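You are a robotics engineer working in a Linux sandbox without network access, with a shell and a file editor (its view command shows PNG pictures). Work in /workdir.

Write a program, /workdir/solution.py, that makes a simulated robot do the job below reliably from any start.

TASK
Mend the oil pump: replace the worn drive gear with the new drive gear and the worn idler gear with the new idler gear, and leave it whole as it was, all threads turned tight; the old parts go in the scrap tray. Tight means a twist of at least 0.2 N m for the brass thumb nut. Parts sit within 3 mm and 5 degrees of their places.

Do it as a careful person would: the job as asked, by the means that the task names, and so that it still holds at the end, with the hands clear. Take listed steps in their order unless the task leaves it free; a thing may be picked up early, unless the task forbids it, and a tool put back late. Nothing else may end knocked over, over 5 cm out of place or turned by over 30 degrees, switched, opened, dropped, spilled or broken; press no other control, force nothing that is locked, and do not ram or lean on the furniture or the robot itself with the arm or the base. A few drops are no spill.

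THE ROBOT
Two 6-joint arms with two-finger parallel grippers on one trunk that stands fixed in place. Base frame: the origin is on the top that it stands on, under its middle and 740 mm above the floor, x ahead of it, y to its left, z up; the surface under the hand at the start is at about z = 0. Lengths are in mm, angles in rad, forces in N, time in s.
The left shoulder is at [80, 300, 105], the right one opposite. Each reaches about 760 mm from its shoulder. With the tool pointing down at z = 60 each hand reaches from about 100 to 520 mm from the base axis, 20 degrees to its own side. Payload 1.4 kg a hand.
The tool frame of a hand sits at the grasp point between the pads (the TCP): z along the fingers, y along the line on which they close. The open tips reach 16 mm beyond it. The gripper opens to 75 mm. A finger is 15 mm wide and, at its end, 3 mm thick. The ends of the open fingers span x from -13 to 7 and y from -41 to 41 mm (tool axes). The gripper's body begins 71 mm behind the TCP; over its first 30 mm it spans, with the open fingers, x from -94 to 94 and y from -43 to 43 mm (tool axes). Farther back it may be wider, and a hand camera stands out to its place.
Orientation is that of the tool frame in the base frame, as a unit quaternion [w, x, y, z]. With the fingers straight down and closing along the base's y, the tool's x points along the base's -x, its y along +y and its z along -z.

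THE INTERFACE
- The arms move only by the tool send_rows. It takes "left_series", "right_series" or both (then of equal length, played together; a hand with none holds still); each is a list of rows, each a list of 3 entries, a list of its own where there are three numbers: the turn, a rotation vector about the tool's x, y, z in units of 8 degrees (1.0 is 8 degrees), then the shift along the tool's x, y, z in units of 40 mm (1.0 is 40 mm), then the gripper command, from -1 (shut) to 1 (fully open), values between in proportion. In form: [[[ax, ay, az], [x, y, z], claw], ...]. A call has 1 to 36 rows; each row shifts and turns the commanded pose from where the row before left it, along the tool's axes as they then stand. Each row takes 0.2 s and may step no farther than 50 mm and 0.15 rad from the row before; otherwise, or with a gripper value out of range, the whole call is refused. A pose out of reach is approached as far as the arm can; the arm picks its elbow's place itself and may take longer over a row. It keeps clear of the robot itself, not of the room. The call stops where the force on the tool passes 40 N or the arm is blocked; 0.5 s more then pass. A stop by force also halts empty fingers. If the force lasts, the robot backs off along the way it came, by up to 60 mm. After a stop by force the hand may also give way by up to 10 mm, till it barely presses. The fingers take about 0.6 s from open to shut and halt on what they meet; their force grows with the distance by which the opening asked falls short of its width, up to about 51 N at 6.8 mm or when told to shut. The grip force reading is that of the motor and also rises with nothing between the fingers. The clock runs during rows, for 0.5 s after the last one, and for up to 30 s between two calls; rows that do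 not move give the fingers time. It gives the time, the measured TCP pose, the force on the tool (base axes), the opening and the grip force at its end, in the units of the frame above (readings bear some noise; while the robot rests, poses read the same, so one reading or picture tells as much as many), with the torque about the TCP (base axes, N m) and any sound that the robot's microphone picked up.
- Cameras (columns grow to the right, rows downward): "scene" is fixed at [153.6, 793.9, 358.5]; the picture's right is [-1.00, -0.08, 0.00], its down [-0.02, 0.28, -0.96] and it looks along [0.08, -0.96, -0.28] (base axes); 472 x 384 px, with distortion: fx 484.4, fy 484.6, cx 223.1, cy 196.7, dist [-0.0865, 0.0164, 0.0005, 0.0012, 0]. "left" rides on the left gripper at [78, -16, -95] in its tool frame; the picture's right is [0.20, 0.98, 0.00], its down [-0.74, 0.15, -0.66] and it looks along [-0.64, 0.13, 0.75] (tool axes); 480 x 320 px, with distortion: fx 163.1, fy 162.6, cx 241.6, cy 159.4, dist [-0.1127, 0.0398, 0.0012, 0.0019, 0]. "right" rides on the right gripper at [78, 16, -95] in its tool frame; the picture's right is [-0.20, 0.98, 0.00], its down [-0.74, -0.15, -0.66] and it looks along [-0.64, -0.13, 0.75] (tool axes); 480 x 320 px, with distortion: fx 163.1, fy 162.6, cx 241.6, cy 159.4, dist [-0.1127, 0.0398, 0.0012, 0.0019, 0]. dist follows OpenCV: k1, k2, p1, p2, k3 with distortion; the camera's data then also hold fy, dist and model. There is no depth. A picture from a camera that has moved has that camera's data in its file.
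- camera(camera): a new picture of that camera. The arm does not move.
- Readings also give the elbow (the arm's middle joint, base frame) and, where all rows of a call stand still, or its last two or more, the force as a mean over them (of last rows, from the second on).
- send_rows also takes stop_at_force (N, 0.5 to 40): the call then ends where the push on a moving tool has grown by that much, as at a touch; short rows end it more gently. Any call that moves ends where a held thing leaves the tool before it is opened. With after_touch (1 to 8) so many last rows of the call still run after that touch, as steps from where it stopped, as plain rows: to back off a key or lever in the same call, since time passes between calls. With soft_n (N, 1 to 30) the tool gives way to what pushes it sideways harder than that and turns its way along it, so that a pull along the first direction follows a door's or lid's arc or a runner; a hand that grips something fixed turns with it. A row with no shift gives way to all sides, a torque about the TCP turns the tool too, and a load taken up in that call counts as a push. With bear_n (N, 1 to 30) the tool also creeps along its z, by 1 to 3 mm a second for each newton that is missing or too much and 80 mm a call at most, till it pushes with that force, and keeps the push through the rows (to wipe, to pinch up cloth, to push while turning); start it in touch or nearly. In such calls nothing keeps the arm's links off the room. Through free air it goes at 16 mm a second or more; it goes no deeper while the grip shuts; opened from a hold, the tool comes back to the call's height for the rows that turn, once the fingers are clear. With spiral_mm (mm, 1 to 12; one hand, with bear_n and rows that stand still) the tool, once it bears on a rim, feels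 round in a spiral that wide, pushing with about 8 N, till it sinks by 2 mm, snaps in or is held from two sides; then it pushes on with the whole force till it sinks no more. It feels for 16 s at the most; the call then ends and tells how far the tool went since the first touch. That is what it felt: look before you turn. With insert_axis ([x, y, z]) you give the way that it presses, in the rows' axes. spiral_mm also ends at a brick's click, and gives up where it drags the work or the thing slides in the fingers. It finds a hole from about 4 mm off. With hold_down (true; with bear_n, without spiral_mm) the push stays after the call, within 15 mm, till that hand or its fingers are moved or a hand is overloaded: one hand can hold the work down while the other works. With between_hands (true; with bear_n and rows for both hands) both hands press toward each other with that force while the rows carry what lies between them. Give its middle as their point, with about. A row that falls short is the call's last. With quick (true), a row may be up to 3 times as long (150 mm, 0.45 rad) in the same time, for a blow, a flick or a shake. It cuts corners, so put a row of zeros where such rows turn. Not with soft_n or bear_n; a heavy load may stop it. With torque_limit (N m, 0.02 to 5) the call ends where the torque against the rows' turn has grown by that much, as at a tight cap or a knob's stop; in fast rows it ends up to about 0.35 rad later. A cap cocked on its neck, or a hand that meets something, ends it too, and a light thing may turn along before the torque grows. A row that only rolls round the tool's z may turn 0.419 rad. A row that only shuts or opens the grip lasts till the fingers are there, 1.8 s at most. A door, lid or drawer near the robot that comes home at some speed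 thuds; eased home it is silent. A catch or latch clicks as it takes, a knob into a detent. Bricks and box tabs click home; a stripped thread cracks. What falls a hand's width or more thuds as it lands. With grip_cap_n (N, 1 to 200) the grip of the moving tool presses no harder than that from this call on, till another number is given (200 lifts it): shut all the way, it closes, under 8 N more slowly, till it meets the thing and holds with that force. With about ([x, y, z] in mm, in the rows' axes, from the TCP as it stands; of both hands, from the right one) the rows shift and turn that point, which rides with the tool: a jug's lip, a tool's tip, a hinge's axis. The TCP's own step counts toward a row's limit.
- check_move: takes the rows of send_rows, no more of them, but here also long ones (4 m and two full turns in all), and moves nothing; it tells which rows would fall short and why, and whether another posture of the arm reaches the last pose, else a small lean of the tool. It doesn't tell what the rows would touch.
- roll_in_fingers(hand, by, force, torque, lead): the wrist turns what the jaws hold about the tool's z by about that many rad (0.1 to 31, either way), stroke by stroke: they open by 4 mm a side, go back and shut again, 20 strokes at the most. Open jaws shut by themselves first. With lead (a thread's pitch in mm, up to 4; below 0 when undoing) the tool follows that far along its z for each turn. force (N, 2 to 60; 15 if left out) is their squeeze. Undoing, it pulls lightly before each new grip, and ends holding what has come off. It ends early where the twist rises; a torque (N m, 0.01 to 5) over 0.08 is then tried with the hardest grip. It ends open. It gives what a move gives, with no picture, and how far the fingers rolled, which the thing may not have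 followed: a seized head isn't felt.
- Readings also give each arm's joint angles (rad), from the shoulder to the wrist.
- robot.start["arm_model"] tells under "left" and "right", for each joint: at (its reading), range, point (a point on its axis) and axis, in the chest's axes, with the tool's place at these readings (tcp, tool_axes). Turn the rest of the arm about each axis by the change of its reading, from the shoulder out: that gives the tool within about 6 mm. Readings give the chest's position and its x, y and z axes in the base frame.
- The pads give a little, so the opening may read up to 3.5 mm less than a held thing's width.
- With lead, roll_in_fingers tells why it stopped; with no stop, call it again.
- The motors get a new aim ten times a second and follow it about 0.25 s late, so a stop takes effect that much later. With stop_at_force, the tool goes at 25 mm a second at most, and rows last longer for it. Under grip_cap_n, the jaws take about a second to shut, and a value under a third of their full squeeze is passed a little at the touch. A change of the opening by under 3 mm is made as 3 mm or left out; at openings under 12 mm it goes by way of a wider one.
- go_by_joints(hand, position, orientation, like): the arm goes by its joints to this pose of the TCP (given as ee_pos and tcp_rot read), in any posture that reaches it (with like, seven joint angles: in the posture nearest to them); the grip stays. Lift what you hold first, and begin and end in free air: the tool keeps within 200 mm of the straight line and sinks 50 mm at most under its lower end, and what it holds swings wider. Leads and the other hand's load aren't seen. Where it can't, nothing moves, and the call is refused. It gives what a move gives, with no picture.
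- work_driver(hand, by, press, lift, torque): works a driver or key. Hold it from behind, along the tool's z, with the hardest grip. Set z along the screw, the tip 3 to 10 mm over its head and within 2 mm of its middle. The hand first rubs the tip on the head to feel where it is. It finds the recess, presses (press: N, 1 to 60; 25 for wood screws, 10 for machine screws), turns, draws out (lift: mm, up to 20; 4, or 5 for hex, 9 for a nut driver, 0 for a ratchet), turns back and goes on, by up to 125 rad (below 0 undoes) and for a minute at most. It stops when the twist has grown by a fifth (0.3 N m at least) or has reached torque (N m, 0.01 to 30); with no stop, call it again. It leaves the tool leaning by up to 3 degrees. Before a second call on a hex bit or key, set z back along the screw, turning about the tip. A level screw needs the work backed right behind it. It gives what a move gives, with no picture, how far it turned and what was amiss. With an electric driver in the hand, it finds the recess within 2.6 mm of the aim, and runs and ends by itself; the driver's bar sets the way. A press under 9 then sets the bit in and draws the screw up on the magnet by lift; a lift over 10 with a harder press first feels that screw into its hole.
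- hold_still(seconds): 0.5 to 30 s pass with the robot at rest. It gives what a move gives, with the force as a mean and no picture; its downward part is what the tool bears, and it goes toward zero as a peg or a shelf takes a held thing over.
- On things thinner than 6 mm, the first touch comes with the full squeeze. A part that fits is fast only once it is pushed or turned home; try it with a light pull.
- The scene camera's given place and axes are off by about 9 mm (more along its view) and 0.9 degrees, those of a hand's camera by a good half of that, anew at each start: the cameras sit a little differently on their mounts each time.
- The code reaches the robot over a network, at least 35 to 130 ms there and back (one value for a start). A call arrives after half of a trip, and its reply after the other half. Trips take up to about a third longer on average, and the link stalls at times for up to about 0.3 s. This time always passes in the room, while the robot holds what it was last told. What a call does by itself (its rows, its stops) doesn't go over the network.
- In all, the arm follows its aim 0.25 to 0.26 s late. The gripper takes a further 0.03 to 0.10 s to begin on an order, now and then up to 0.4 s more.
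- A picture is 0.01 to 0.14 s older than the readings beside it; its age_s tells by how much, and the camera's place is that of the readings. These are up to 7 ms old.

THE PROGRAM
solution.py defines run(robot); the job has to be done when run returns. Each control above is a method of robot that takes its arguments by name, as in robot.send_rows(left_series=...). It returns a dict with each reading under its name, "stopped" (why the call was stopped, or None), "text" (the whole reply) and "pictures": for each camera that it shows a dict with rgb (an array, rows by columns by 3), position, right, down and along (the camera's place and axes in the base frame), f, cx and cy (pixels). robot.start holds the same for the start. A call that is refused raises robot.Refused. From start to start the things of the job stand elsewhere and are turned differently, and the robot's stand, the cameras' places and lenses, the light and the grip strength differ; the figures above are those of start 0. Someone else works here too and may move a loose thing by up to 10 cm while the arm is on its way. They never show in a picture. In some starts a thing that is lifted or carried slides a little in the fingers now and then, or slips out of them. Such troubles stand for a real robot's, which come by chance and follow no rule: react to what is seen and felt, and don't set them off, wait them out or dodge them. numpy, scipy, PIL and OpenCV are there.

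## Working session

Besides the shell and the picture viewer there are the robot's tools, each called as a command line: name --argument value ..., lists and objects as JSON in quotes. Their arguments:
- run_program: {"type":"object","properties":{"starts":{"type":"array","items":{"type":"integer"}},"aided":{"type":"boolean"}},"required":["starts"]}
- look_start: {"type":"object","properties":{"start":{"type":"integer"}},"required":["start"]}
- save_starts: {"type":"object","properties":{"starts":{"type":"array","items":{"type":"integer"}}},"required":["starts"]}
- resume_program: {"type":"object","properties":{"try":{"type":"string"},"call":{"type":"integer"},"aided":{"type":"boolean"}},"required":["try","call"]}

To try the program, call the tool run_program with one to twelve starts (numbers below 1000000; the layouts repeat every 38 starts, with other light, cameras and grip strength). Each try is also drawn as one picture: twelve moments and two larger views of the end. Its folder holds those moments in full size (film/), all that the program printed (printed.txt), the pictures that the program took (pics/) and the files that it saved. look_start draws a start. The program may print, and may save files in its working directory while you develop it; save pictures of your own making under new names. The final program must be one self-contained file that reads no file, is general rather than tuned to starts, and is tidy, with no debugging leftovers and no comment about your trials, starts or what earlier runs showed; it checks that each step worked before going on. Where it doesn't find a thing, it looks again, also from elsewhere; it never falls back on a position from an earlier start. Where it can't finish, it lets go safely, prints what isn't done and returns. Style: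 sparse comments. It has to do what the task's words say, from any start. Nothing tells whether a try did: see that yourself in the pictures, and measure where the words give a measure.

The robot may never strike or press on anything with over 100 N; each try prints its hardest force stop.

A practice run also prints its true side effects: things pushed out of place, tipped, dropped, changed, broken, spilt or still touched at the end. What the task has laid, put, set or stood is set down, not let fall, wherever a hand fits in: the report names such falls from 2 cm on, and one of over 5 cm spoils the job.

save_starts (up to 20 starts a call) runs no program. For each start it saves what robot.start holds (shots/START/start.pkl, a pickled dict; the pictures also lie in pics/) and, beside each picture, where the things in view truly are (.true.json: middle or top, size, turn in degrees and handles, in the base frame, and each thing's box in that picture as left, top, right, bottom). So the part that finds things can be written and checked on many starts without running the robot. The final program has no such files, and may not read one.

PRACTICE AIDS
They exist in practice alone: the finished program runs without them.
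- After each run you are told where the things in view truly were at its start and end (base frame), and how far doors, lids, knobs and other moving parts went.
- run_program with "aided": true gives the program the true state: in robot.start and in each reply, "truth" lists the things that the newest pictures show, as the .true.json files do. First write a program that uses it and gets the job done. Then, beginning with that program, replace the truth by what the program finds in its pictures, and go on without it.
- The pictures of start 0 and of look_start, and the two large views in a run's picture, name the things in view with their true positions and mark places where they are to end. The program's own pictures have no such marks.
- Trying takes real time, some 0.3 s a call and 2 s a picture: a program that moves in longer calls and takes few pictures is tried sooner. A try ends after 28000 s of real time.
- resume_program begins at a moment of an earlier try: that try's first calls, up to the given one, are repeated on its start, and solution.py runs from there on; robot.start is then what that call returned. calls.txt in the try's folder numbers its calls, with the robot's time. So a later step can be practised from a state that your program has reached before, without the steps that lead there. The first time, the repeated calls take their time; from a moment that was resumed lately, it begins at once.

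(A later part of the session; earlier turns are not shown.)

View /workdir/view/a.png

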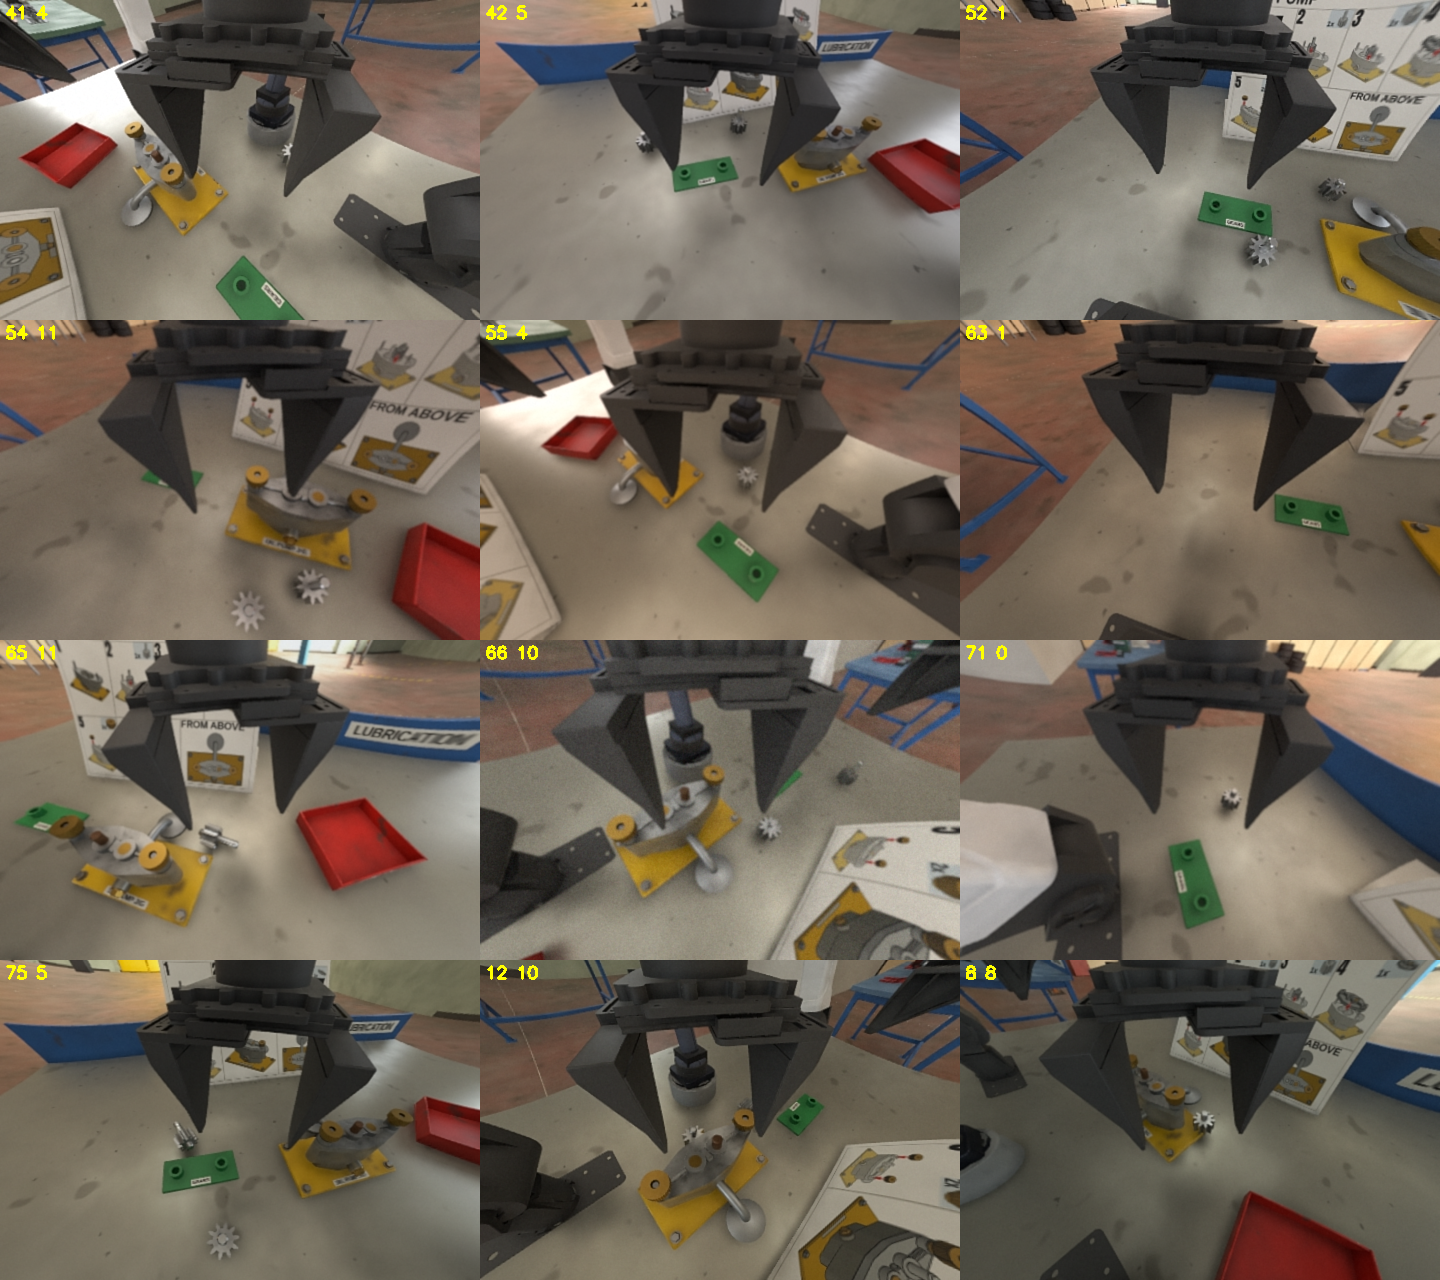

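```bash
cd /workdir && cat src/a_geometry.py src/b_vision.py src/c_shapes.py
```

```text
"""Mends the oil pump: nuts and cover off, worn gears to the scrap tray, new gears in, cover and nuts on.

The arms are soft and their readings coarse, so every precise step is steered by fitting the edges
of the parts' shapes to the hand cameras' pictures. Lengths are in mm, angles in rad.
"""
import itertools

import cv2
import numpy as np
from scipy.spatial.transform import Rotation

inv = np.linalg.inv
norm = np.linalg.norm
rad = np.radians
UP = np.array([0.0, 0.0, 1.0])


class Trouble(Exception):
    """A step could not be done."""


# ---------------------------------------------------------------- poses

def rot(vector):
    return cv2.Rodrigues(np.asarray(vector, float))[0]


def rotvec(m):
    axis = np.array([m[2, 1] - m[1, 2], m[0, 2] - m[2, 0], m[1, 0] - m[0, 1]])
    size, cosine = norm(axis), m[0, 0] + m[1, 1] + m[2, 2] - 1
    if cosine < -1.9:
        return Rotation.from_matrix(m).as_rotvec()
    return axis * np.arctan2(size, cosine) / max(size, 1e-12)


def frame(place=(0, 0, 0), axes=None):
    pose = np.eye(4)
    pose[:3, 3] = place
    if axes is not None:
        pose[:3, :3] = axes
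    return pose


def spin(angle):
    return rot([0, 0, angle])


def upright(place, yaw=0.0):
    return frame(place, spin(yaw))


def yaw_of(pose):
    return np.arctan2(pose[1, 0] - pose[0, 1], pose[0, 0] + pose[1, 1])


def wrap(angle, period=2 * np.pi):
    return (angle + period / 2) % period - period / 2


def apply(pose, points):
    return np.asarray(points, float) @ pose[:3, :3].T + pose[:3, 3]


def shifted(pose, by):
    return frame(by) @ pose


def nudged(pose, step):
    """The pose shifted by step[:3] and turned about its own origin by step[3:], both in outer axes."""
    return frame(pose[:3, 3] + step[:3], rot(step[3:]) @ pose[:3, :3])


def gap(start, end):
    """The step that nudges start onto end."""
    return np.r_[end[:3, 3] - start[:3, 3], rotvec(end[:3, :3] @ start[:3, :3].T)]


def unit(vectors):
    return vectors / np.maximum(norm(vectors, axis=-1, keepdims=True), 1e-9)


def cross_matrix(v):
    return np.array([[0, -v[2], v[1]], [v[2], 0, -v[0]], [-v[1], v[0], 0]])


# ---------------------------------------------------------------- pictures and edge fitting

ANY, YELLOW_IN, YELLOW_OUT, DARK_IN, RED_IN = range(5)


class Picture:
    """A picture as three maps (light, yellow, red) with its lens and the camera's pose."""

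    def __init__(self, raw, pose=None):
        self.rgb = np.asarray(raw["rgb"])
        r, g, b = np.moveaxis(self.rgb.astype(np.float32), 2, 0)
        total = r + g + b + 30
        self.maps = np.dstack([2 * np.sqrt(total / 300), 2 * (r + g - 2 * b) / total, 3 * (r - g) / total])
        self.focal = np.array([raw["f"], raw.get("fy", raw["f"])], float)
        self.centre = np.array([raw["cx"], raw["cy"]], float)
        self.dist = np.array(raw.get("dist", [0] * 5), float)
        self.size = np.array(self.rgb.shape[1::-1])
        if pose is None:
            u, _, v = np.linalg.svd(np.array([raw["right"], raw["down"], raw["along"]]).T)
            pose = frame(raw["position"], u @ v)
        self.pose = pose
        self.hand = []

    @property
    def eye(self):
        return self.pose[:3, 3]

    def project(self, points):
        """Pixels of points; those behind the camera or far to its side land outside the picture."""
        local = (np.asarray(points, float) - self.eye) @ self.pose[:3, :3]
        depth = np.maximum(local[..., 2], 1e-3)
        x, y = local[..., 0] / depth, local[..., 1] / depth
        k1, k2, p1, p2 = self.dist[:4]
        r = np.minimum(x * x + y * y, 4.0)
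        s = 1 + k1 * r + k2 * r * r
        bent = np.stack([x * s + 2 * p1 * x * y + p2 * r + 2 * p2 * np.minimum(x * x, 4),
                         y * s + 2 * p2 * x * y + p1 * r + 2 * p1 * np.minimum(y * y, 4)], -1)
        pixels = bent * self.focal + self.centre
        return np.where((local[..., 2:] > 5) & (np.abs(x) + np.abs(y) < 5)[..., None], pixels, -999.0)

    def rays(self, pixels):
        lens = np.array([[self.focal[0], 0, self.centre[0]], [0, self.focal[1], self.centre[1]], [0, 0, 1]])
        flat = cv2.undistortPointsIter(np.asarray(pixels, float).reshape(-1, 1, 2), lens, self.dist, None, None,
                                       (3, 30, 1e-7)).reshape(-1, 2)
        return np.c_[flat, np.ones(len(flat))] @ self.pose[:3, :3].T

    def on_level(self, pixels, z):
        rays = self.rays(pixels)
        return self.eye + rays * ((z - self.eye[2]) / np.minimum(rays[:, 2], -1e-3))[:, None]

    def shows(self, pixels, border=3):
        return ((pixels > border) & (pixels < self.size - 1 - border)).all(-1)

    def read(self, pixels, image=None):
        image = self.maps if image is None else image
        flat = np.asarray(pixels, np.float32).reshape(-1, 2)
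        rows = -(-len(flat) // 1024)
        padded = np.zeros((rows * 1024, 2), np.float32)
        padded[:len(flat)] = flat
        values = cv2.remap(image, padded.reshape(rows, 1024, 2), None, cv2.INTER_LINEAR,
                           borderMode=cv2.BORDER_REPLICATE)
        return values.reshape(rows * 1024, -1)[:len(flat)].reshape(np.shape(pixels)[:-1] + image.shape[2:])


class Edges:
    """Points on edges, each with the edge's direction (inside to its left) and its kind."""

    def __init__(self, points, along, outward, kind):
        self.points, self.along, self.outward = (np.asarray(a, float) for a in (points, along, outward))
        self.kind = np.broadcast_to(kind, len(self.points))

    @staticmethod
    def join(parts):
        return Edges(*(np.concatenate([getattr(p, key) for p in parts])
                       for key in ("points", "along", "outward", "kind")))

    @staticmethod
    def line(corners, outward, kind, spacing=2.0):
        corners = np.asarray(corners, float)
        length = np.r_[0, np.cumsum(norm(np.diff(corners, axis=0), axis=1))]
        count = max(1, round(length[-1] / spacing))
        at = (np.arange(count) + 0.5) * length[-1] / count

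        def sample(s):
            return np.stack([np.interp(s, length, c) for c in corners.T], -1)

        along = unit(sample(at + 0.3) - sample(at - 0.3))
        out = np.cross(along, UP) if outward is None else np.broadcast_to(outward, along.shape)
        return Edges(sample(at), along, out, kind)

    def __len__(self):
        return len(self.points)

    def __getitem__(self, which):
        return Edges(self.points[which], self.along[which], self.outward[which], self.kind[which])

    def moved(self, pose):
        axes = pose[:3, :3].T
        return Edges(apply(pose, self.points), self.along @ axes, self.outward @ axes, self.kind)

    def in_picture(self, picture):
        """Pixels and outward normals."""
        pixels = picture.project(self.points)
        along = unit(picture.project(self.points + 0.1 * self.along) - pixels)
        normals = along[:, ::-1] * [1, -1]
        side = ((picture.project(self.points + 0.1 * self.outward) - pixels) * normals).sum(1)
        return pixels, normals * np.where(side < 0, -1, 1)[:, None]


def contrast(change, kind):
    """How much a change of the maps from inside to outside looks like an edge of that kind."""
    light, yellow, red = np.moveaxis(change, -1, 0)
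    plain = np.sqrt(light ** 2 + 0.5 * yellow ** 2 + 0.5 * red ** 2)
    return np.select([kind == YELLOW_IN, kind == YELLOW_OUT, kind == DARK_IN, kind == RED_IN],
                     [-yellow, yellow, light, -red], plain).clip(0)


def seek(picture, pixels, normals, kind, reach):
    """Offset along each normal to the best edge within reach, and that edge's contrast."""
    steps = np.arange(-reach - 1.5, reach + 1.51, 0.5)
    line = pixels[:, None] + steps[:, None] * normals[:, None]
    across = 0.7 * normals[:, None, ::-1] * [1, -1]
    profile = (picture.read(line - across) + picture.read(line + across)) / 2
    strength = contrast(profile[:, 4:] - profile[:, :-4], kind[:, None])
    before, here, after = strength[:, :-2], strength[:, 1:-1], strength[:, 2:]
    steps = steps[3:-3]
    peaks = np.where((here >= before) & (here > after), here, 0)
    best = (np.sqrt(peaks) * np.exp(-0.5 * (steps / reach) ** 2)).argmax(1)
    rows = np.arange(len(best))
    before, here, after = before[rows, best], here[rows, best], after[rows, best]
    fine = 0.25 * (after - before) / np.maximum(2 * here - before - after, 1e-6)
    return steps[best] + fine.clip(-0.3, 0.3), peaks[rows, best]


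class Fit:
    """A fitted pose, the information on it (as of nudged) and the share of its edges that were found."""

    def __init__(self, pose, information, support, count):
        self.pose, self.information, self.support, self.count = pose, information, support, count


def fit_edges(pose, views, spread, reaches=(4, 3, 2, 1.5, 1.5)):
    """Fits a pose to edges. views: (picture, function of the pose that gives the visible edges in its frame).

    spread is the covariance of the first guess.
    """
    guess, prior = pose, inv(spread)
    information, found, count, shown = np.zeros((6, 6)), 0.0, 0, None
    for turn, reach in enumerate(reaches):
        if turn % 2 == 0:
            shown = [edges(pose) for _, edges in views]
        slopes, offsets, weights = [np.zeros((0, 6))], [np.zeros(0)], [np.zeros(0)]
        for (picture, _), local in zip(views, shown):
            if not len(local):
                continue
            edges = local.moved(pose)
            pixels, normals = edges.in_picture(picture)
            offset, strength = seek(picture, pixels, normals, edges.kind, reach)
            pull = np.stack([((picture.project(edges.points + 0.1 * e) - pixels) * normals).sum(1) / 0.1
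                             for e in np.eye(3)], -1)
            slopes.append(np.c_[pull, np.cross(edges.points - pose[:3, 3], pull)])
            offsets.append(offset)
            weights.append((strength / 0.2 - 0.15).clip(0, 1) * picture.shows(pixels))
        slope, offset, weight = np.concatenate(slopes), np.concatenate(offsets), np.concatenate(weights)
        step, back = np.zeros(6), gap(pose, guess)
        for scale in (reach, 0.5 * reach, 0.35 * reach, 0.35 * reach):
            trust = weight / (1 + ((offset - slope @ step) / scale) ** 2) ** 2
            information = (slope.T * trust) @ slope / (0.8 * reach) ** 2
            step = np.linalg.solve(information + prior, (slope.T * trust) @ offset / (0.8 * reach) ** 2 + prior @ back)
        pose = nudged(pose, step)
        count = len(offset)
        found = (np.minimum(3 * weight, 1) * (np.abs(offset - slope @ step) < 0.8)).sum()
    return Fit(pose, information, found / max(count, 1), count)


def spread_of(shift, turn):
    """A covariance from standard deviations in mm and degrees."""
    return np.diag(np.r_[np.broadcast_to(shift, 3), rad(np.broadcast_to(turn, 3))] ** 2 + 1e-12)


# ---------------------------------------------------------------- shapes

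def disc(radius, x=0.0, y=0.0):
    a = np.linspace(0, 2 * np.pi, 48, endpoint=False)
    return np.c_[x + radius * np.cos(a), y + radius * np.sin(a)]


def box(x0, x1, y0, y1):
    return np.array([[x0, y0], [x1, y0], [x1, y1], [x0, y1]], float)


def hull(*outlines):
    return cv2.convexHull(np.vstack(outlines).astype(np.float32))[:, 0].astype(float)


def rim(outline, z, kind=ANY, spacing=2.0):
    closed = np.vstack([outline, outline[:1]])
    return Edges.line(np.c_[closed, np.full(len(closed), z)], None, kind, spacing)


class Shape:
    """Upright prisms (outline, foot, top, kind of its outline or None), further rims, and holes (outline, floor)."""

    GRID = 0.25

    def __init__(self, prisms, rims=(), holes=(), spacing=1.5):
        self.prisms, self.rims = prisms, list(rims)
        self.ends = [(rim(outline, top, kind, spacing), rim(outline, foot, kind, spacing))
                     for outline, foot, top, kind in prisms if kind is not None]
        corners = np.vstack([p[0] for p in prisms])
        self.low = np.r_[corners.min(0) - 2, min(p[1] for p in prisms)]
        self.high = np.r_[corners.max(0) + 2, max(p[2] for p in prisms)]
        cells = tuple(np.ceil((self.high - self.low)[1::-1] / self.GRID).astype(int) + 1)
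        self.foot, self.top = np.full(cells, 1e3, np.float32), np.full(cells, -1e3, np.float32)
        for outline, foot, top, _ in prisms:
            inside = self.raster(outline)
            self.foot[inside] = np.minimum(self.foot[inside], foot)
            self.top[inside] = np.maximum(self.top[inside], top)
        for outline, floor in holes:
            inside = self.raster(outline)
            self.top[inside] = np.minimum(self.top[inside], floor)
        kernel = cv2.getStructuringElement(cv2.MORPH_ELLIPSE, (5, 5))
        self.top, self.foot = cv2.erode(self.top, kernel) - 0.3, cv2.dilate(self.foot, kernel) - 0.01

    def raster(self, outline):
        mask = np.zeros(self.top.shape, np.uint8)
        cv2.fillPoly(mask, [np.round((outline - self.low[:2]) / self.GRID * 16).astype(np.int32)], 1, shift=4)
        return mask > 0

    def holds(self, points):
        i = ((points[..., 0] - self.low[0]) / self.GRID + 0.5).clip(0, self.top.shape[1] - 1).astype(int)
        j = ((points[..., 1] - self.low[1]) / self.GRID + 0.5).clip(0, self.top.shape[0] - 1).astype(int)
        return (points[..., 2] < self.top[j, i]) & (points[..., 2] > self.foot[j, i])

    def edges(self, eye):
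        """Rims, and the upright lines where flanks turn away from the eye."""
        parts = list(self.rims)
        for top, foot in self.ends:
            facing = ((eye - top.points) * top.outward).sum(1) > 0
            parts += [top[~facing], foot[facing]]
            if top.kind[0] == ANY:
                parts.append(top[facing])
        for outline, foot, top, kind in self.prisms:
            if kind is None:
                continue
            sides = np.roll(outline, -1, 0) - outline
            normals = unit(sides[:, ::-1] * [1, -1])
            facing = ((eye[:2] - outline) * normals).sum(1) > 0
            convex = (np.roll(normals, 1, 0) * sides).sum(1) < 0
            for i in np.flatnonzero((facing != np.roll(facing, 1)) & convex):
                ends = [[*outline[i], foot + 0.7], [*outline[i], top - 0.7]]
                parts.append(Edges.line(ends, [*(normals[i] + normals[i - 1]), 0], kind, 1.5))
        return Edges.join(parts)


def hidden(points, eye, shape, pose):
    """Which points a shape at that pose hides from the eye."""
    back = inv(pose)
    points, eye = apply(back, points), apply(back, eye)
    ray = eye - points
    ray[np.abs(ray) < 1e-6] = 1e-6
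    a, b = (shape.low - points) / ray, (shape.high - points) / ray
    enter, leave = np.minimum(a, b).max(1).clip(0), np.maximum(a, b).min(1).clip(None, 1)
    result = np.zeros(len(points), bool)
    through = np.flatnonzero(leave > enter)
    if len(through):
        at = enter[through, None] + (leave - enter)[through, None] * np.linspace(0, 1, 70) ** 1.5
        result[through] = shape.holds(points[through, None] + at[..., None] * ray[through, None]).any(1)
    return result


class Finger:
    """The finger on the +y side of the tool, its pad at y = 0."""

    Z = np.array([14.7, 6.7, -1.3, -7.3, -16.3, -31.3, -43.3, -62.0, -75.0])
    OUTER = np.array([2.68, 4.18, 5.64, 6.48, 9.12, 15.54, 20.5, 27.0, 27.0])
    INNER = np.array([0.0, 0.17, 0.26, 0.69, 1.27, 2.21, 3.07, 4.0, 4.0])
    BACK = np.array([-4.0, -12.3, -19.3, -24.8, -33.2, -46.9, -58.5, -100.0, -100.0])
    FRONT = 6.2
    low, high = np.array([-100.0, -0.5, -75.0]), np.array([8.0, 29.0, 16.0])

    @classmethod
    def holds(cls, points):
        x, y, z = np.moveaxis(points, -1, 0)
        outer, inner, back = (np.interp(-z, -cls.Z, side) for side in (cls.OUTER, cls.INNER, cls.BACK))
        return (x < cls.FRONT + 1.5) & (x > back - 1.5) & (y > inner - 0.5) & (y < outer + 1.5)

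    @classmethod
    def poses(cls, width):
        return [frame([0, side * width / 2, 0], np.diag([1.0, side, 1.0])) for side in (1, -1)]

    @classmethod
    def outline(cls, width, eye):
        """The edges of both fingers against the bench, in the tool's frame."""
        z, parts = cls.Z[:7], []
        for side, pose in zip((1, -1), cls.poses(width)):
            lines = [Edges.line(np.c_[cls.FRONT + 0 * z, cls.OUTER[:7], z], [0, 1, 0], DARK_IN, 1.5),
                     Edges.line([[cls.FRONT, 0.5, z[0]], [cls.FRONT, 2.2, z[0]]], UP, DARK_IN, 0.8)]
            if width / 2 - side * eye[1] > 12:
                lines.append(Edges.line(np.c_[cls.BACK[:7], cls.INNER[:7], z], [0, -1, 0], DARK_IN, 1.5))
            parts.append(Edges.join(lines).moved(pose))
        return Edges.join(parts)


def visible(picture, edges, others):
    """Which of these edges show, with others (shape, pose) and the picture's own hand about."""
    shown = picture.shows(picture.project(edges.points))
    for shape, pose in list(others) + picture.hand:
        index = np.flatnonzero(shown)
        shown[index] = ~hidden(edges.points[index], picture.eye, shape, pose)
    return shown


def view_of(picture, parts, others=()):
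    """A view for fit_edges of parts (shape, pose in the fitted frame) among others (shape, pose)."""

    def edges(pose):
        placed = [(shape, pose @ inner) for shape, inner in parts]
        local = Edges.join([shape.edges(apply(inv(at), picture.eye)).moved(inner)
                            for (shape, at), (_, inner) in zip(placed, parts)])
        return local[visible(picture, local.moved(pose), placed + list(others))]

    return picture, edges
```

```bash
cd /workdir && cat src/d_arm.py src/e_parts.py
```

```text
# ---------------------------------------------------------------- arms

SIDES = ("left", "right")
JOINTS = [0, 1, 3, 4, 5, 6]
DOWN = np.diag([-1.0, 1.0, -1.0])
OPEN = 75.0


def pointing(place, heading, lean=0.0):
    """A tool pose with the fingers down, the camera looking toward heading, the fingers leaning that way."""
    return frame(place, spin(heading) @ rot([0, -lean, 0]) @ DOWN)


class Chain:
    """An arm's joints."""

    def __init__(self, model, chest):
        self.rest, self.limits = np.array(model["at"])[JOINTS], np.array(model["range"])[JOINTS].T
        self.points, self.axes = np.array(model["point"])[JOINTS] + chest, unit(np.array(model["axis"])[JOINTS])
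        u, _, v = np.linalg.svd(np.array(model["tool_axes"]).T)
        self.tool = frame(np.add(model["tcp"], chest), u @ v)
        self.foot = self.points[0] * [1, 1, 0]

    def links(self, q):
        """The tool's pose, and a point on and the direction of each joint's axis."""
        turned, moved, points, axes = np.eye(3), np.zeros(3), np.empty((6, 3)), np.empty((6, 3))
        for i, angle in enumerate(q - self.rest):
            points[i], axes[i] = turned @ self.points[i] + moved, turned @ self.axes[i]
            turned = turned @ rot(self.axes[i] * angle)
            moved = points[i] - turned @ self.points[i]
        return frame(moved, turned) @ self.tool, points, axes

    def pose(self, q):
        return self.links(q)[0]

    def jacobian(self, q):
        pose, points, axes = self.links(q)
        return pose, np.vstack([np.cross(axes, pose[:3, 3] - points).T, axes.T])

    def seed(self, goal):
        wrist = apply(goal, apply(inv(self.tool), self.points[5])) - self.foot
        tool = self.points[5] - self.foot
        q = np.array([self.rest[0], 0.3, 1.4, 1.3, np.pi / 2, 0.0])
        q[0] += self.axes[0, 2] * wrap(np.arctan2(wrist[1], wrist[0]) - np.arctan2(tool[1], tool[0]))
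        pose, _, axes = self.links(q)
        q[5] = axes[5, 2] * wrap(np.arctan2(*goal[1::-1, 1]) - np.arctan2(*pose[1::-1, 1]))
        return q

    def solve(self, goal, q=None, spare=0.005):
        """Joint angles for a pose. At the joints' limits the place is kept and the tool leans."""
        low, high = self.limits[0] + spare, self.limits[1] - spare
        q = (self.seed(goal) if q is None else q).clip(low, high)
        weights = np.array([1, 1, 1, 20, 20, 20.0])
        for _ in range(40):
            pose, jacobian = self.jacobian(q)
            error, jacobian, free = gap(pose, goal) * weights, jacobian * weights[:, None], np.ones(6, bool)
            for _ in range(3):
                part = jacobian * free
                step = np.linalg.solve(part.T @ part + 0.5 * np.eye(6), part.T @ error)
                stuck = ((q <= low) & (step < 0)) | ((q >= high) & (step > 0))
                if not stuck.any():
                    break
                free &= ~stuck
            size = np.abs(step).max()
            q = (q + step * min(1, 0.3 / max(size, 1e-9))).clip(low, high)
            if size < 1e-4:
                break
        return q


class Arm:
    """Moves one arm by true poses: it allows for the readings' errors and leads the joints over their friction."""

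    DRAG = np.array([9, 4, 19, 27, 23, 21]) * 1e-3
    DRAG_BY_REACH = np.array([0, 7e-5, 0, 0, 0, 0])
    STIFFNESS = 85e3

    def __init__(self, robot, side):
        self.robot, self.side = robot, side
        self.chain = Chain(robot.start["arm_model"][side], np.array(robot.start["chest position"]))
        self.errors = np.zeros(6)
        self.tool_error = np.eye(4)
        self.trim, self.load = np.zeros((2, 6)), 0.0
        self.opening = OPEN
        self.q = self.chain.rest
        self.note(robot.start)
        self.aim, self.goal = self.chain.pose(self.q), self.q
        self.given_mount = inv(self.aim) @ Picture(robot.start["pictures"][side]).pose
        self.mount = self.given_mount

    def note(self, reply):
        self.reply = reply
        w, x, y, z = reply[self.side + "_tcp_rot"]
        read = frame(reply[self.side + "_ee_pos"], Rotation.from_quat([x, y, z, w]).as_matrix())
        angles = np.array(reply[self.side + "_joint angles"])[JOINTS]
        self.q = (self.chain.solve(read, angles, -0.1) + angles) / 2
        self.width, self.force = reply[self.side + "_width"], np.array(reply[self.side + "_force"])
        return reply

    def pose_at(self, q):
        return self.chain.pose(q + self.errors) @ self.tool_error

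    @property
    def pose(self):
        return self.pose_at(self.q)

    def solve(self, goal, q=None, spare=0.03):
        """Joint readings for a true pose."""
        q = self.chain.solve(goal @ inv(self.tool_error), None if q is None else q + self.errors, -0.1)
        for _ in range(2):
            read = self.chain.pose(q - self.errors)
            read[:3, 3] += goal[:3, 3] - self.pose_at(q - self.errors)[:3, 3]
            q = self.chain.solve(read, q - self.errors, spare) + self.errors
        return q - self.errors

    def line(self, start, end, step):
        """Joint readings along a straight line of the tool."""
        a, b = self.chain.pose(start)[:3, 3], self.chain.pose(end)[:3, 3]
        count = max(1, int(np.ceil(max(norm(b - a) / step, np.abs(end - start).max() / min(0.13, step / 80)))))
        path = []
        for share in np.arange(1, count) / count:
            q = start + share * (end - start)
            path.append(self.chain.solve(frame(a + share * (b - a), self.chain.pose(q)[:3, :3]), q, 0.02))
        return path + [end]

    def send(self, steps, **options):
        """Plays aims (poses) and openings (numbers). False if the robot stopped the call."""
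        rows, longest = [], 3 if options.get("quick") else 1
        for aim in steps:
            if np.isscalar(aim):
                self.opening, aim = aim, self.aim
            step = gap(self.aim, aim)
            count = int(max(norm(step[:3]) / 49, norm(step[3:]) / 0.147) / longest) + 1
            for _ in range(count):
                shift, turn = step.reshape(2, 3) @ self.aim[:3, :3] / count
                rows.append([(turn / rad(8)).round(6).tolist(), (shift / 40).round(6).tolist(),
                             2 * self.opening / OPEN - 1])
                self.aim = nudged(self.aim, step / count)
        for first in range(0, len(rows), 36):
            self.note(self.robot.send_rows(**{self.side + "_series": rows[first:first + 36]}, **options))
            if self.reply["stopped"] or "out of reach" in self.reply["text"]:
                reply = self.reply
                self.relax()
                self.reply = reply
                return False
        return True

    def aim_for(self, q, way=np.zeros(6)):
        """The aim that brings joints moving that way to rest at q."""
        lever = self.chain.jacobian(q)[1][2]
        lead = way * (self.DRAG + self.DRAG_BY_REACH * np.abs(lever)) + lever * self.load / self.STIFFNESS
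        lead += np.select([way < 0, way > 0], self.trim, self.trim.mean(0))
        return self.chain.pose((q + lead).clip(self.chain.limits[0] + 0.004, self.chain.limits[1] - 0.004))

    def follow(self, path, learn=False, ease=True, **options):
        """Plays joint readings and openings, then eases the aim to where no joint creeps."""
        begin, at, way, steps = self.q, self.q, np.zeros(6), []
        for q in path:
            if np.isscalar(q):
                steps.append(q)
                continue
            moving = np.abs(q - at) > 0.0012
            way, at, self.goal = np.where(moving, np.sign(q - at), way), np.where(moving, q, at), q
            steps.append(self.aim_for(at, way))
        if ease:
            steps += [steps[-1], self.aim_for(self.goal)]
        done = self.send(steps, **options)
        if done and learn:
            far = np.abs(self.q - begin) > 0.02
            self.trim += 0.15 * (self.goal - self.q).clip(-0.006, 0.006) * np.array([way < 0, way > 0]) * far
        return done

    def through(self, poses, step, start=None):
        """Joint readings along straight lines through true poses."""
        path = [self.q if start is None else start]
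        for pose in poses:
            near = norm(gap(self.pose_at(path[-1]), pose)[3:]) < 0.8
            path += self.line(path[-1], self.solve(pose, path[-1] if near else None), step)
        return path[1:]

    def move(self, goal, step=40.0, **options):
        return self.follow(self.through([goal], step), learn=True, **options)

    def press(self, poses, step=2.0, **options):
        """Moves through poses that may lie beyond what the tool touches."""
        return self.follow(self.through(poses, step), ease=False, **options)

    def settle(self, goal, within, point=(0, 0, 0), rise=6.0):
        """Comes down to a pose until a point of the tool is close. Returns the shift that the goal needed."""
        shift = np.zeros(3)
        for attempt in range(5):
            if attempt:
                shift -= 0.7 * miss.clip(-4, 4)
                self.move(shifted(goal, shift + rise * UP), 8)
            self.move(shifted(goal, shift), 5)
            miss = apply(self.pose, point) - apply(goal, point)
            if norm(miss * [1, 1, 0.5]) < within:
                break
        return shift

    def relax(self):
        """Sets the aim anew to where the arm is."""
        self.aim = self.aim_for(self.q)
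        x, y, z, w = Rotation.from_matrix(self.aim[:3, :3]).as_quat()
        self.note(self.robot.go_by_joints(hand=self.side, position=self.aim[:3, 3].tolist(), orientation=[w, x, y, z]))

    def grip(self, opening, **options):
        return self.send([opening], **options)

    def look(self):
        raw = self.robot.camera(camera=self.side)["pictures"][self.side]
        picture = Picture(raw)
        self.q = self.chain.solve(picture.pose @ inv(self.given_mount), self.q, -0.1)
        picture.pose = self.pose @ self.mount
        picture.hand = [(Finger, self.pose @ at) for at in Finger.poses(self.width)]
        return picture

    def find_mount(self, openings=(OPEN, 45.0, 20.0)):
        """Finds where the camera truly sits from the fingers in its picture."""
        pictures = []
        for opening in openings:
            self.grip(opening)
            pictures.append((self.look(), self.width))
            pictures[-1][0].pose = self.given_mount
        steps = np.arange(-18, 18.1, 1.5)
        shifts, score = np.array(list(itertools.product(steps, repeat=3))), 0
        for picture, width in pictures:
            edges = Finger.outline(width, picture.eye)[::4]
            normals, pixels = edges.in_picture(picture)[1], picture.project(edges.points + shifts[:, None])
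            light = np.ascontiguousarray(picture.maps[..., 0])
            rise = picture.read(pixels + 2 * normals, light) - picture.read(pixels - 2 * normals, light)
            score += rise.clip(-0.2, 0.4).mean(1)
        views = [(p, lambda pose, p=p, w=w: Finger.outline(w, apply(inv(pose), p.eye))) for p, w in pictures]
        fit = fit_edges(frame(shifts[score.argmax()]), views, spread_of(6, 0.5))
        self.mount = inv(fit.pose) @ self.given_mount
        return fit.support


class Survey:
    """A Kalman filter for the pump's place and both arms' reading errors, fed by fits of the pump.

    Each arm has lasting joint errors, a tool error, and joint errors that hold only near one posture.
    """

    LOCAL = np.array([2.5, 2, 2, 2.5, 2.5, 2.5]) * 1e-3

    def __init__(self, arms, pump, doubt=25.0):
        self.arms = arms
        self.first = {arm: 3 + 18 * i for i, arm in enumerate(arms)}
        self.postures = {arm: arm.q for arm in arms}
        self.state = np.r_[pump[:2, 3], yaw_of(pump), np.zeros(36)]
        one = np.r_[np.full(6, 0.025), 1.0, 1.0, 1.5, 0.005, 0.01, 0.005, self.LOCAL]
        self.spread = np.diag(np.r_[doubt, doubt, doubt / 200, one, one] ** 2)

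    @property
    def pump(self):
        return upright([*self.state[:2], 0], self.state[2])

    def publish(self):
        for arm, i in self.first.items():
            arm.errors = self.state[i:i + 6] + self.state[i + 12:i + 18]
            arm.tool_error = nudged(np.eye(4), self.state[i + 6:i + 12])

    def age(self, arm):
        keep = np.exp(-0.02 - norm(arm.q - self.postures[arm]) / 0.7)
        self.postures[arm] = arm.q
        local = np.arange(12, 18) + self.first[arm]
        self.state[local] *= keep
        self.spread[local] *= keep
        self.spread[:, local] *= keep
        self.spread[local, local] += (1 - keep ** 2) * self.LOCAL ** 2
        self.publish()

    def slopes(self, arm, point):
        """How the apparent pose of a thing at that point changes with the state."""
        pose, jacobian = arm.chain.jacobian(arm.q + arm.errors)
        carry = -np.eye(6)
        carry[:3, 3:] = cross_matrix(point - pose[:3, 3])
        slopes, i = np.zeros((6, len(self.state))), self.first[arm]
        slopes[:, i:i + 18] = carry @ np.c_[jacobian, np.kron(np.eye(2), pose[:3, :3]), jacobian]
        return slopes

    def doubt(self, arm):
        slopes = self.slopes(arm, self.pump[:3, 3])
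        slopes[[0, 1, 5], [0, 1, 2]] = 1
        return slopes, slopes @ self.spread @ slopes.T

    def update(self, arm, fit):
        slopes, expected = self.doubt(arm)
        noise = inv(fit.information + inv(spread_of(50, 20)))
        gain = self.spread @ slopes.T @ inv(expected + noise)
        self.state += gain @ gap(self.pump, fit.pose)
        self.spread -= gain @ slopes @ self.spread
        self.spread = (self.spread + self.spread.T) / 2
        self.publish()


# ---------------------------------------------------------------- the pump's parts

STUDS = (62.0, -62.0)
BORES = {"drive": 16.0, "idler": -16.0}
LENGTHS = {"drive": 68.0, "idler": 49.0}
GEAR_SEAT, DECK, NUT_SEAT, STUD_TOP = 35.0, 69.0, 87.2, 97.0
STUB, GEAR_FACE, TOOTH, PITCH = 10.0, 33.7, np.pi / 5, 1.25
BODY = hull(*(disc(27, 0, y) for y in BORES.values()), *(disc(12, 0, y) for y in STUDS))
BOLTS = [(x, y) for x in (-38.55, 38.55) for y in (-83.35, 83.35)]


def pocket_rim(y):
    edges = rim(disc(19.15, 0, y), DECK, DARK_IN, 1.5)
    return edges[edges.points[:, 1] / y > 0.03]


def gear_shape(length):
    flank = np.array([[12.05, 2.5], [15.5, 2.0], [18.8, 0.75]])
    tooth = np.vstack([flank * [1, -1], flank[::-1]])
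    teeth = np.vstack([tooth @ spin(k * TOOTH)[:2, :2].T for k in range(10)])
    shaft = Shape([(disc(5.5), GEAR_FACE, length - 0.7, ANY)], spacing=1.2)
    return [(Shape([(teeth, STUB, GEAR_FACE, ANY), (disc(5.5), 0, STUB, None)], spacing=1.2), np.eye(4)),
            (shaft, np.eye(4))]


JIG = Shape([(box(-49.5, 49.5, -94.05, 94.05), 1.3, 7.9, YELLOW_IN), (BODY, 8, 44, None),
             (box(-50, 0, -10, 10), 20, 44, None), (box(0, 80, -6, 6), 15, 44, None), (disc(24, 75), 10, 16, None)]
            + [(disc(5.5, *at), 8, 13, None) for at in BOLTS],
            [rim(box(-47.6, -37.05, -35.3, 35.3), 8.1, YELLOW_OUT)]
            + [rim(disc(7.47, *at), 9.15, YELLOW_OUT, 1.5) for at in BOLTS], spacing=2.5)
HOUSING = Shape([(BODY, 40, DECK, None)] + [(disc(4, 0, y), DECK, STUD_TOP, None) for y in STUDS],
                [rim(BODY, DECK)] + [pocket_rim(y) for y in BORES.values()],
                [(disc(19.2, 0, y), GEAR_SEAT + STUB) for y in BORES.values()])
PUMP = [(JIG, np.eye(4)), (HOUSING, np.eye(4))]
COVER = [(Shape([(BODY, 0, 10.2, ANY)] + [(disc(12.4, 0, y), 10.2, 18.2, ANY) for y in BORES.values()]
                + [(disc(10.5, 0, y), 10.2, 18.2, ANY) for y in STUDS],
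                [rim(disc(7.1, 0, BORES["idler"]), 18.5, YELLOW_IN, 1), rim(disc(6.1, 0, BORES["drive"]), 18.2, ANY, 1)]
                + [rim(disc(4.45, 0, y), 18.2, ANY, 1) for y in STUDS], spacing=2.0), np.eye(4))]
NUT = [(Shape([(disc(13.55), 6.45, 16, YELLOW_IN), (disc(8), 0, 6.45, None)], [rim(disc(4.0), 16, DARK_IN, 1)],
              spacing=1.2), np.eye(4))]
GEARS = {kind: gear_shape(length) for kind, length in LENGTHS.items()}


def placed(parts, pose):
    return [(shape, pose @ inner) for shape, inner in parts]
```

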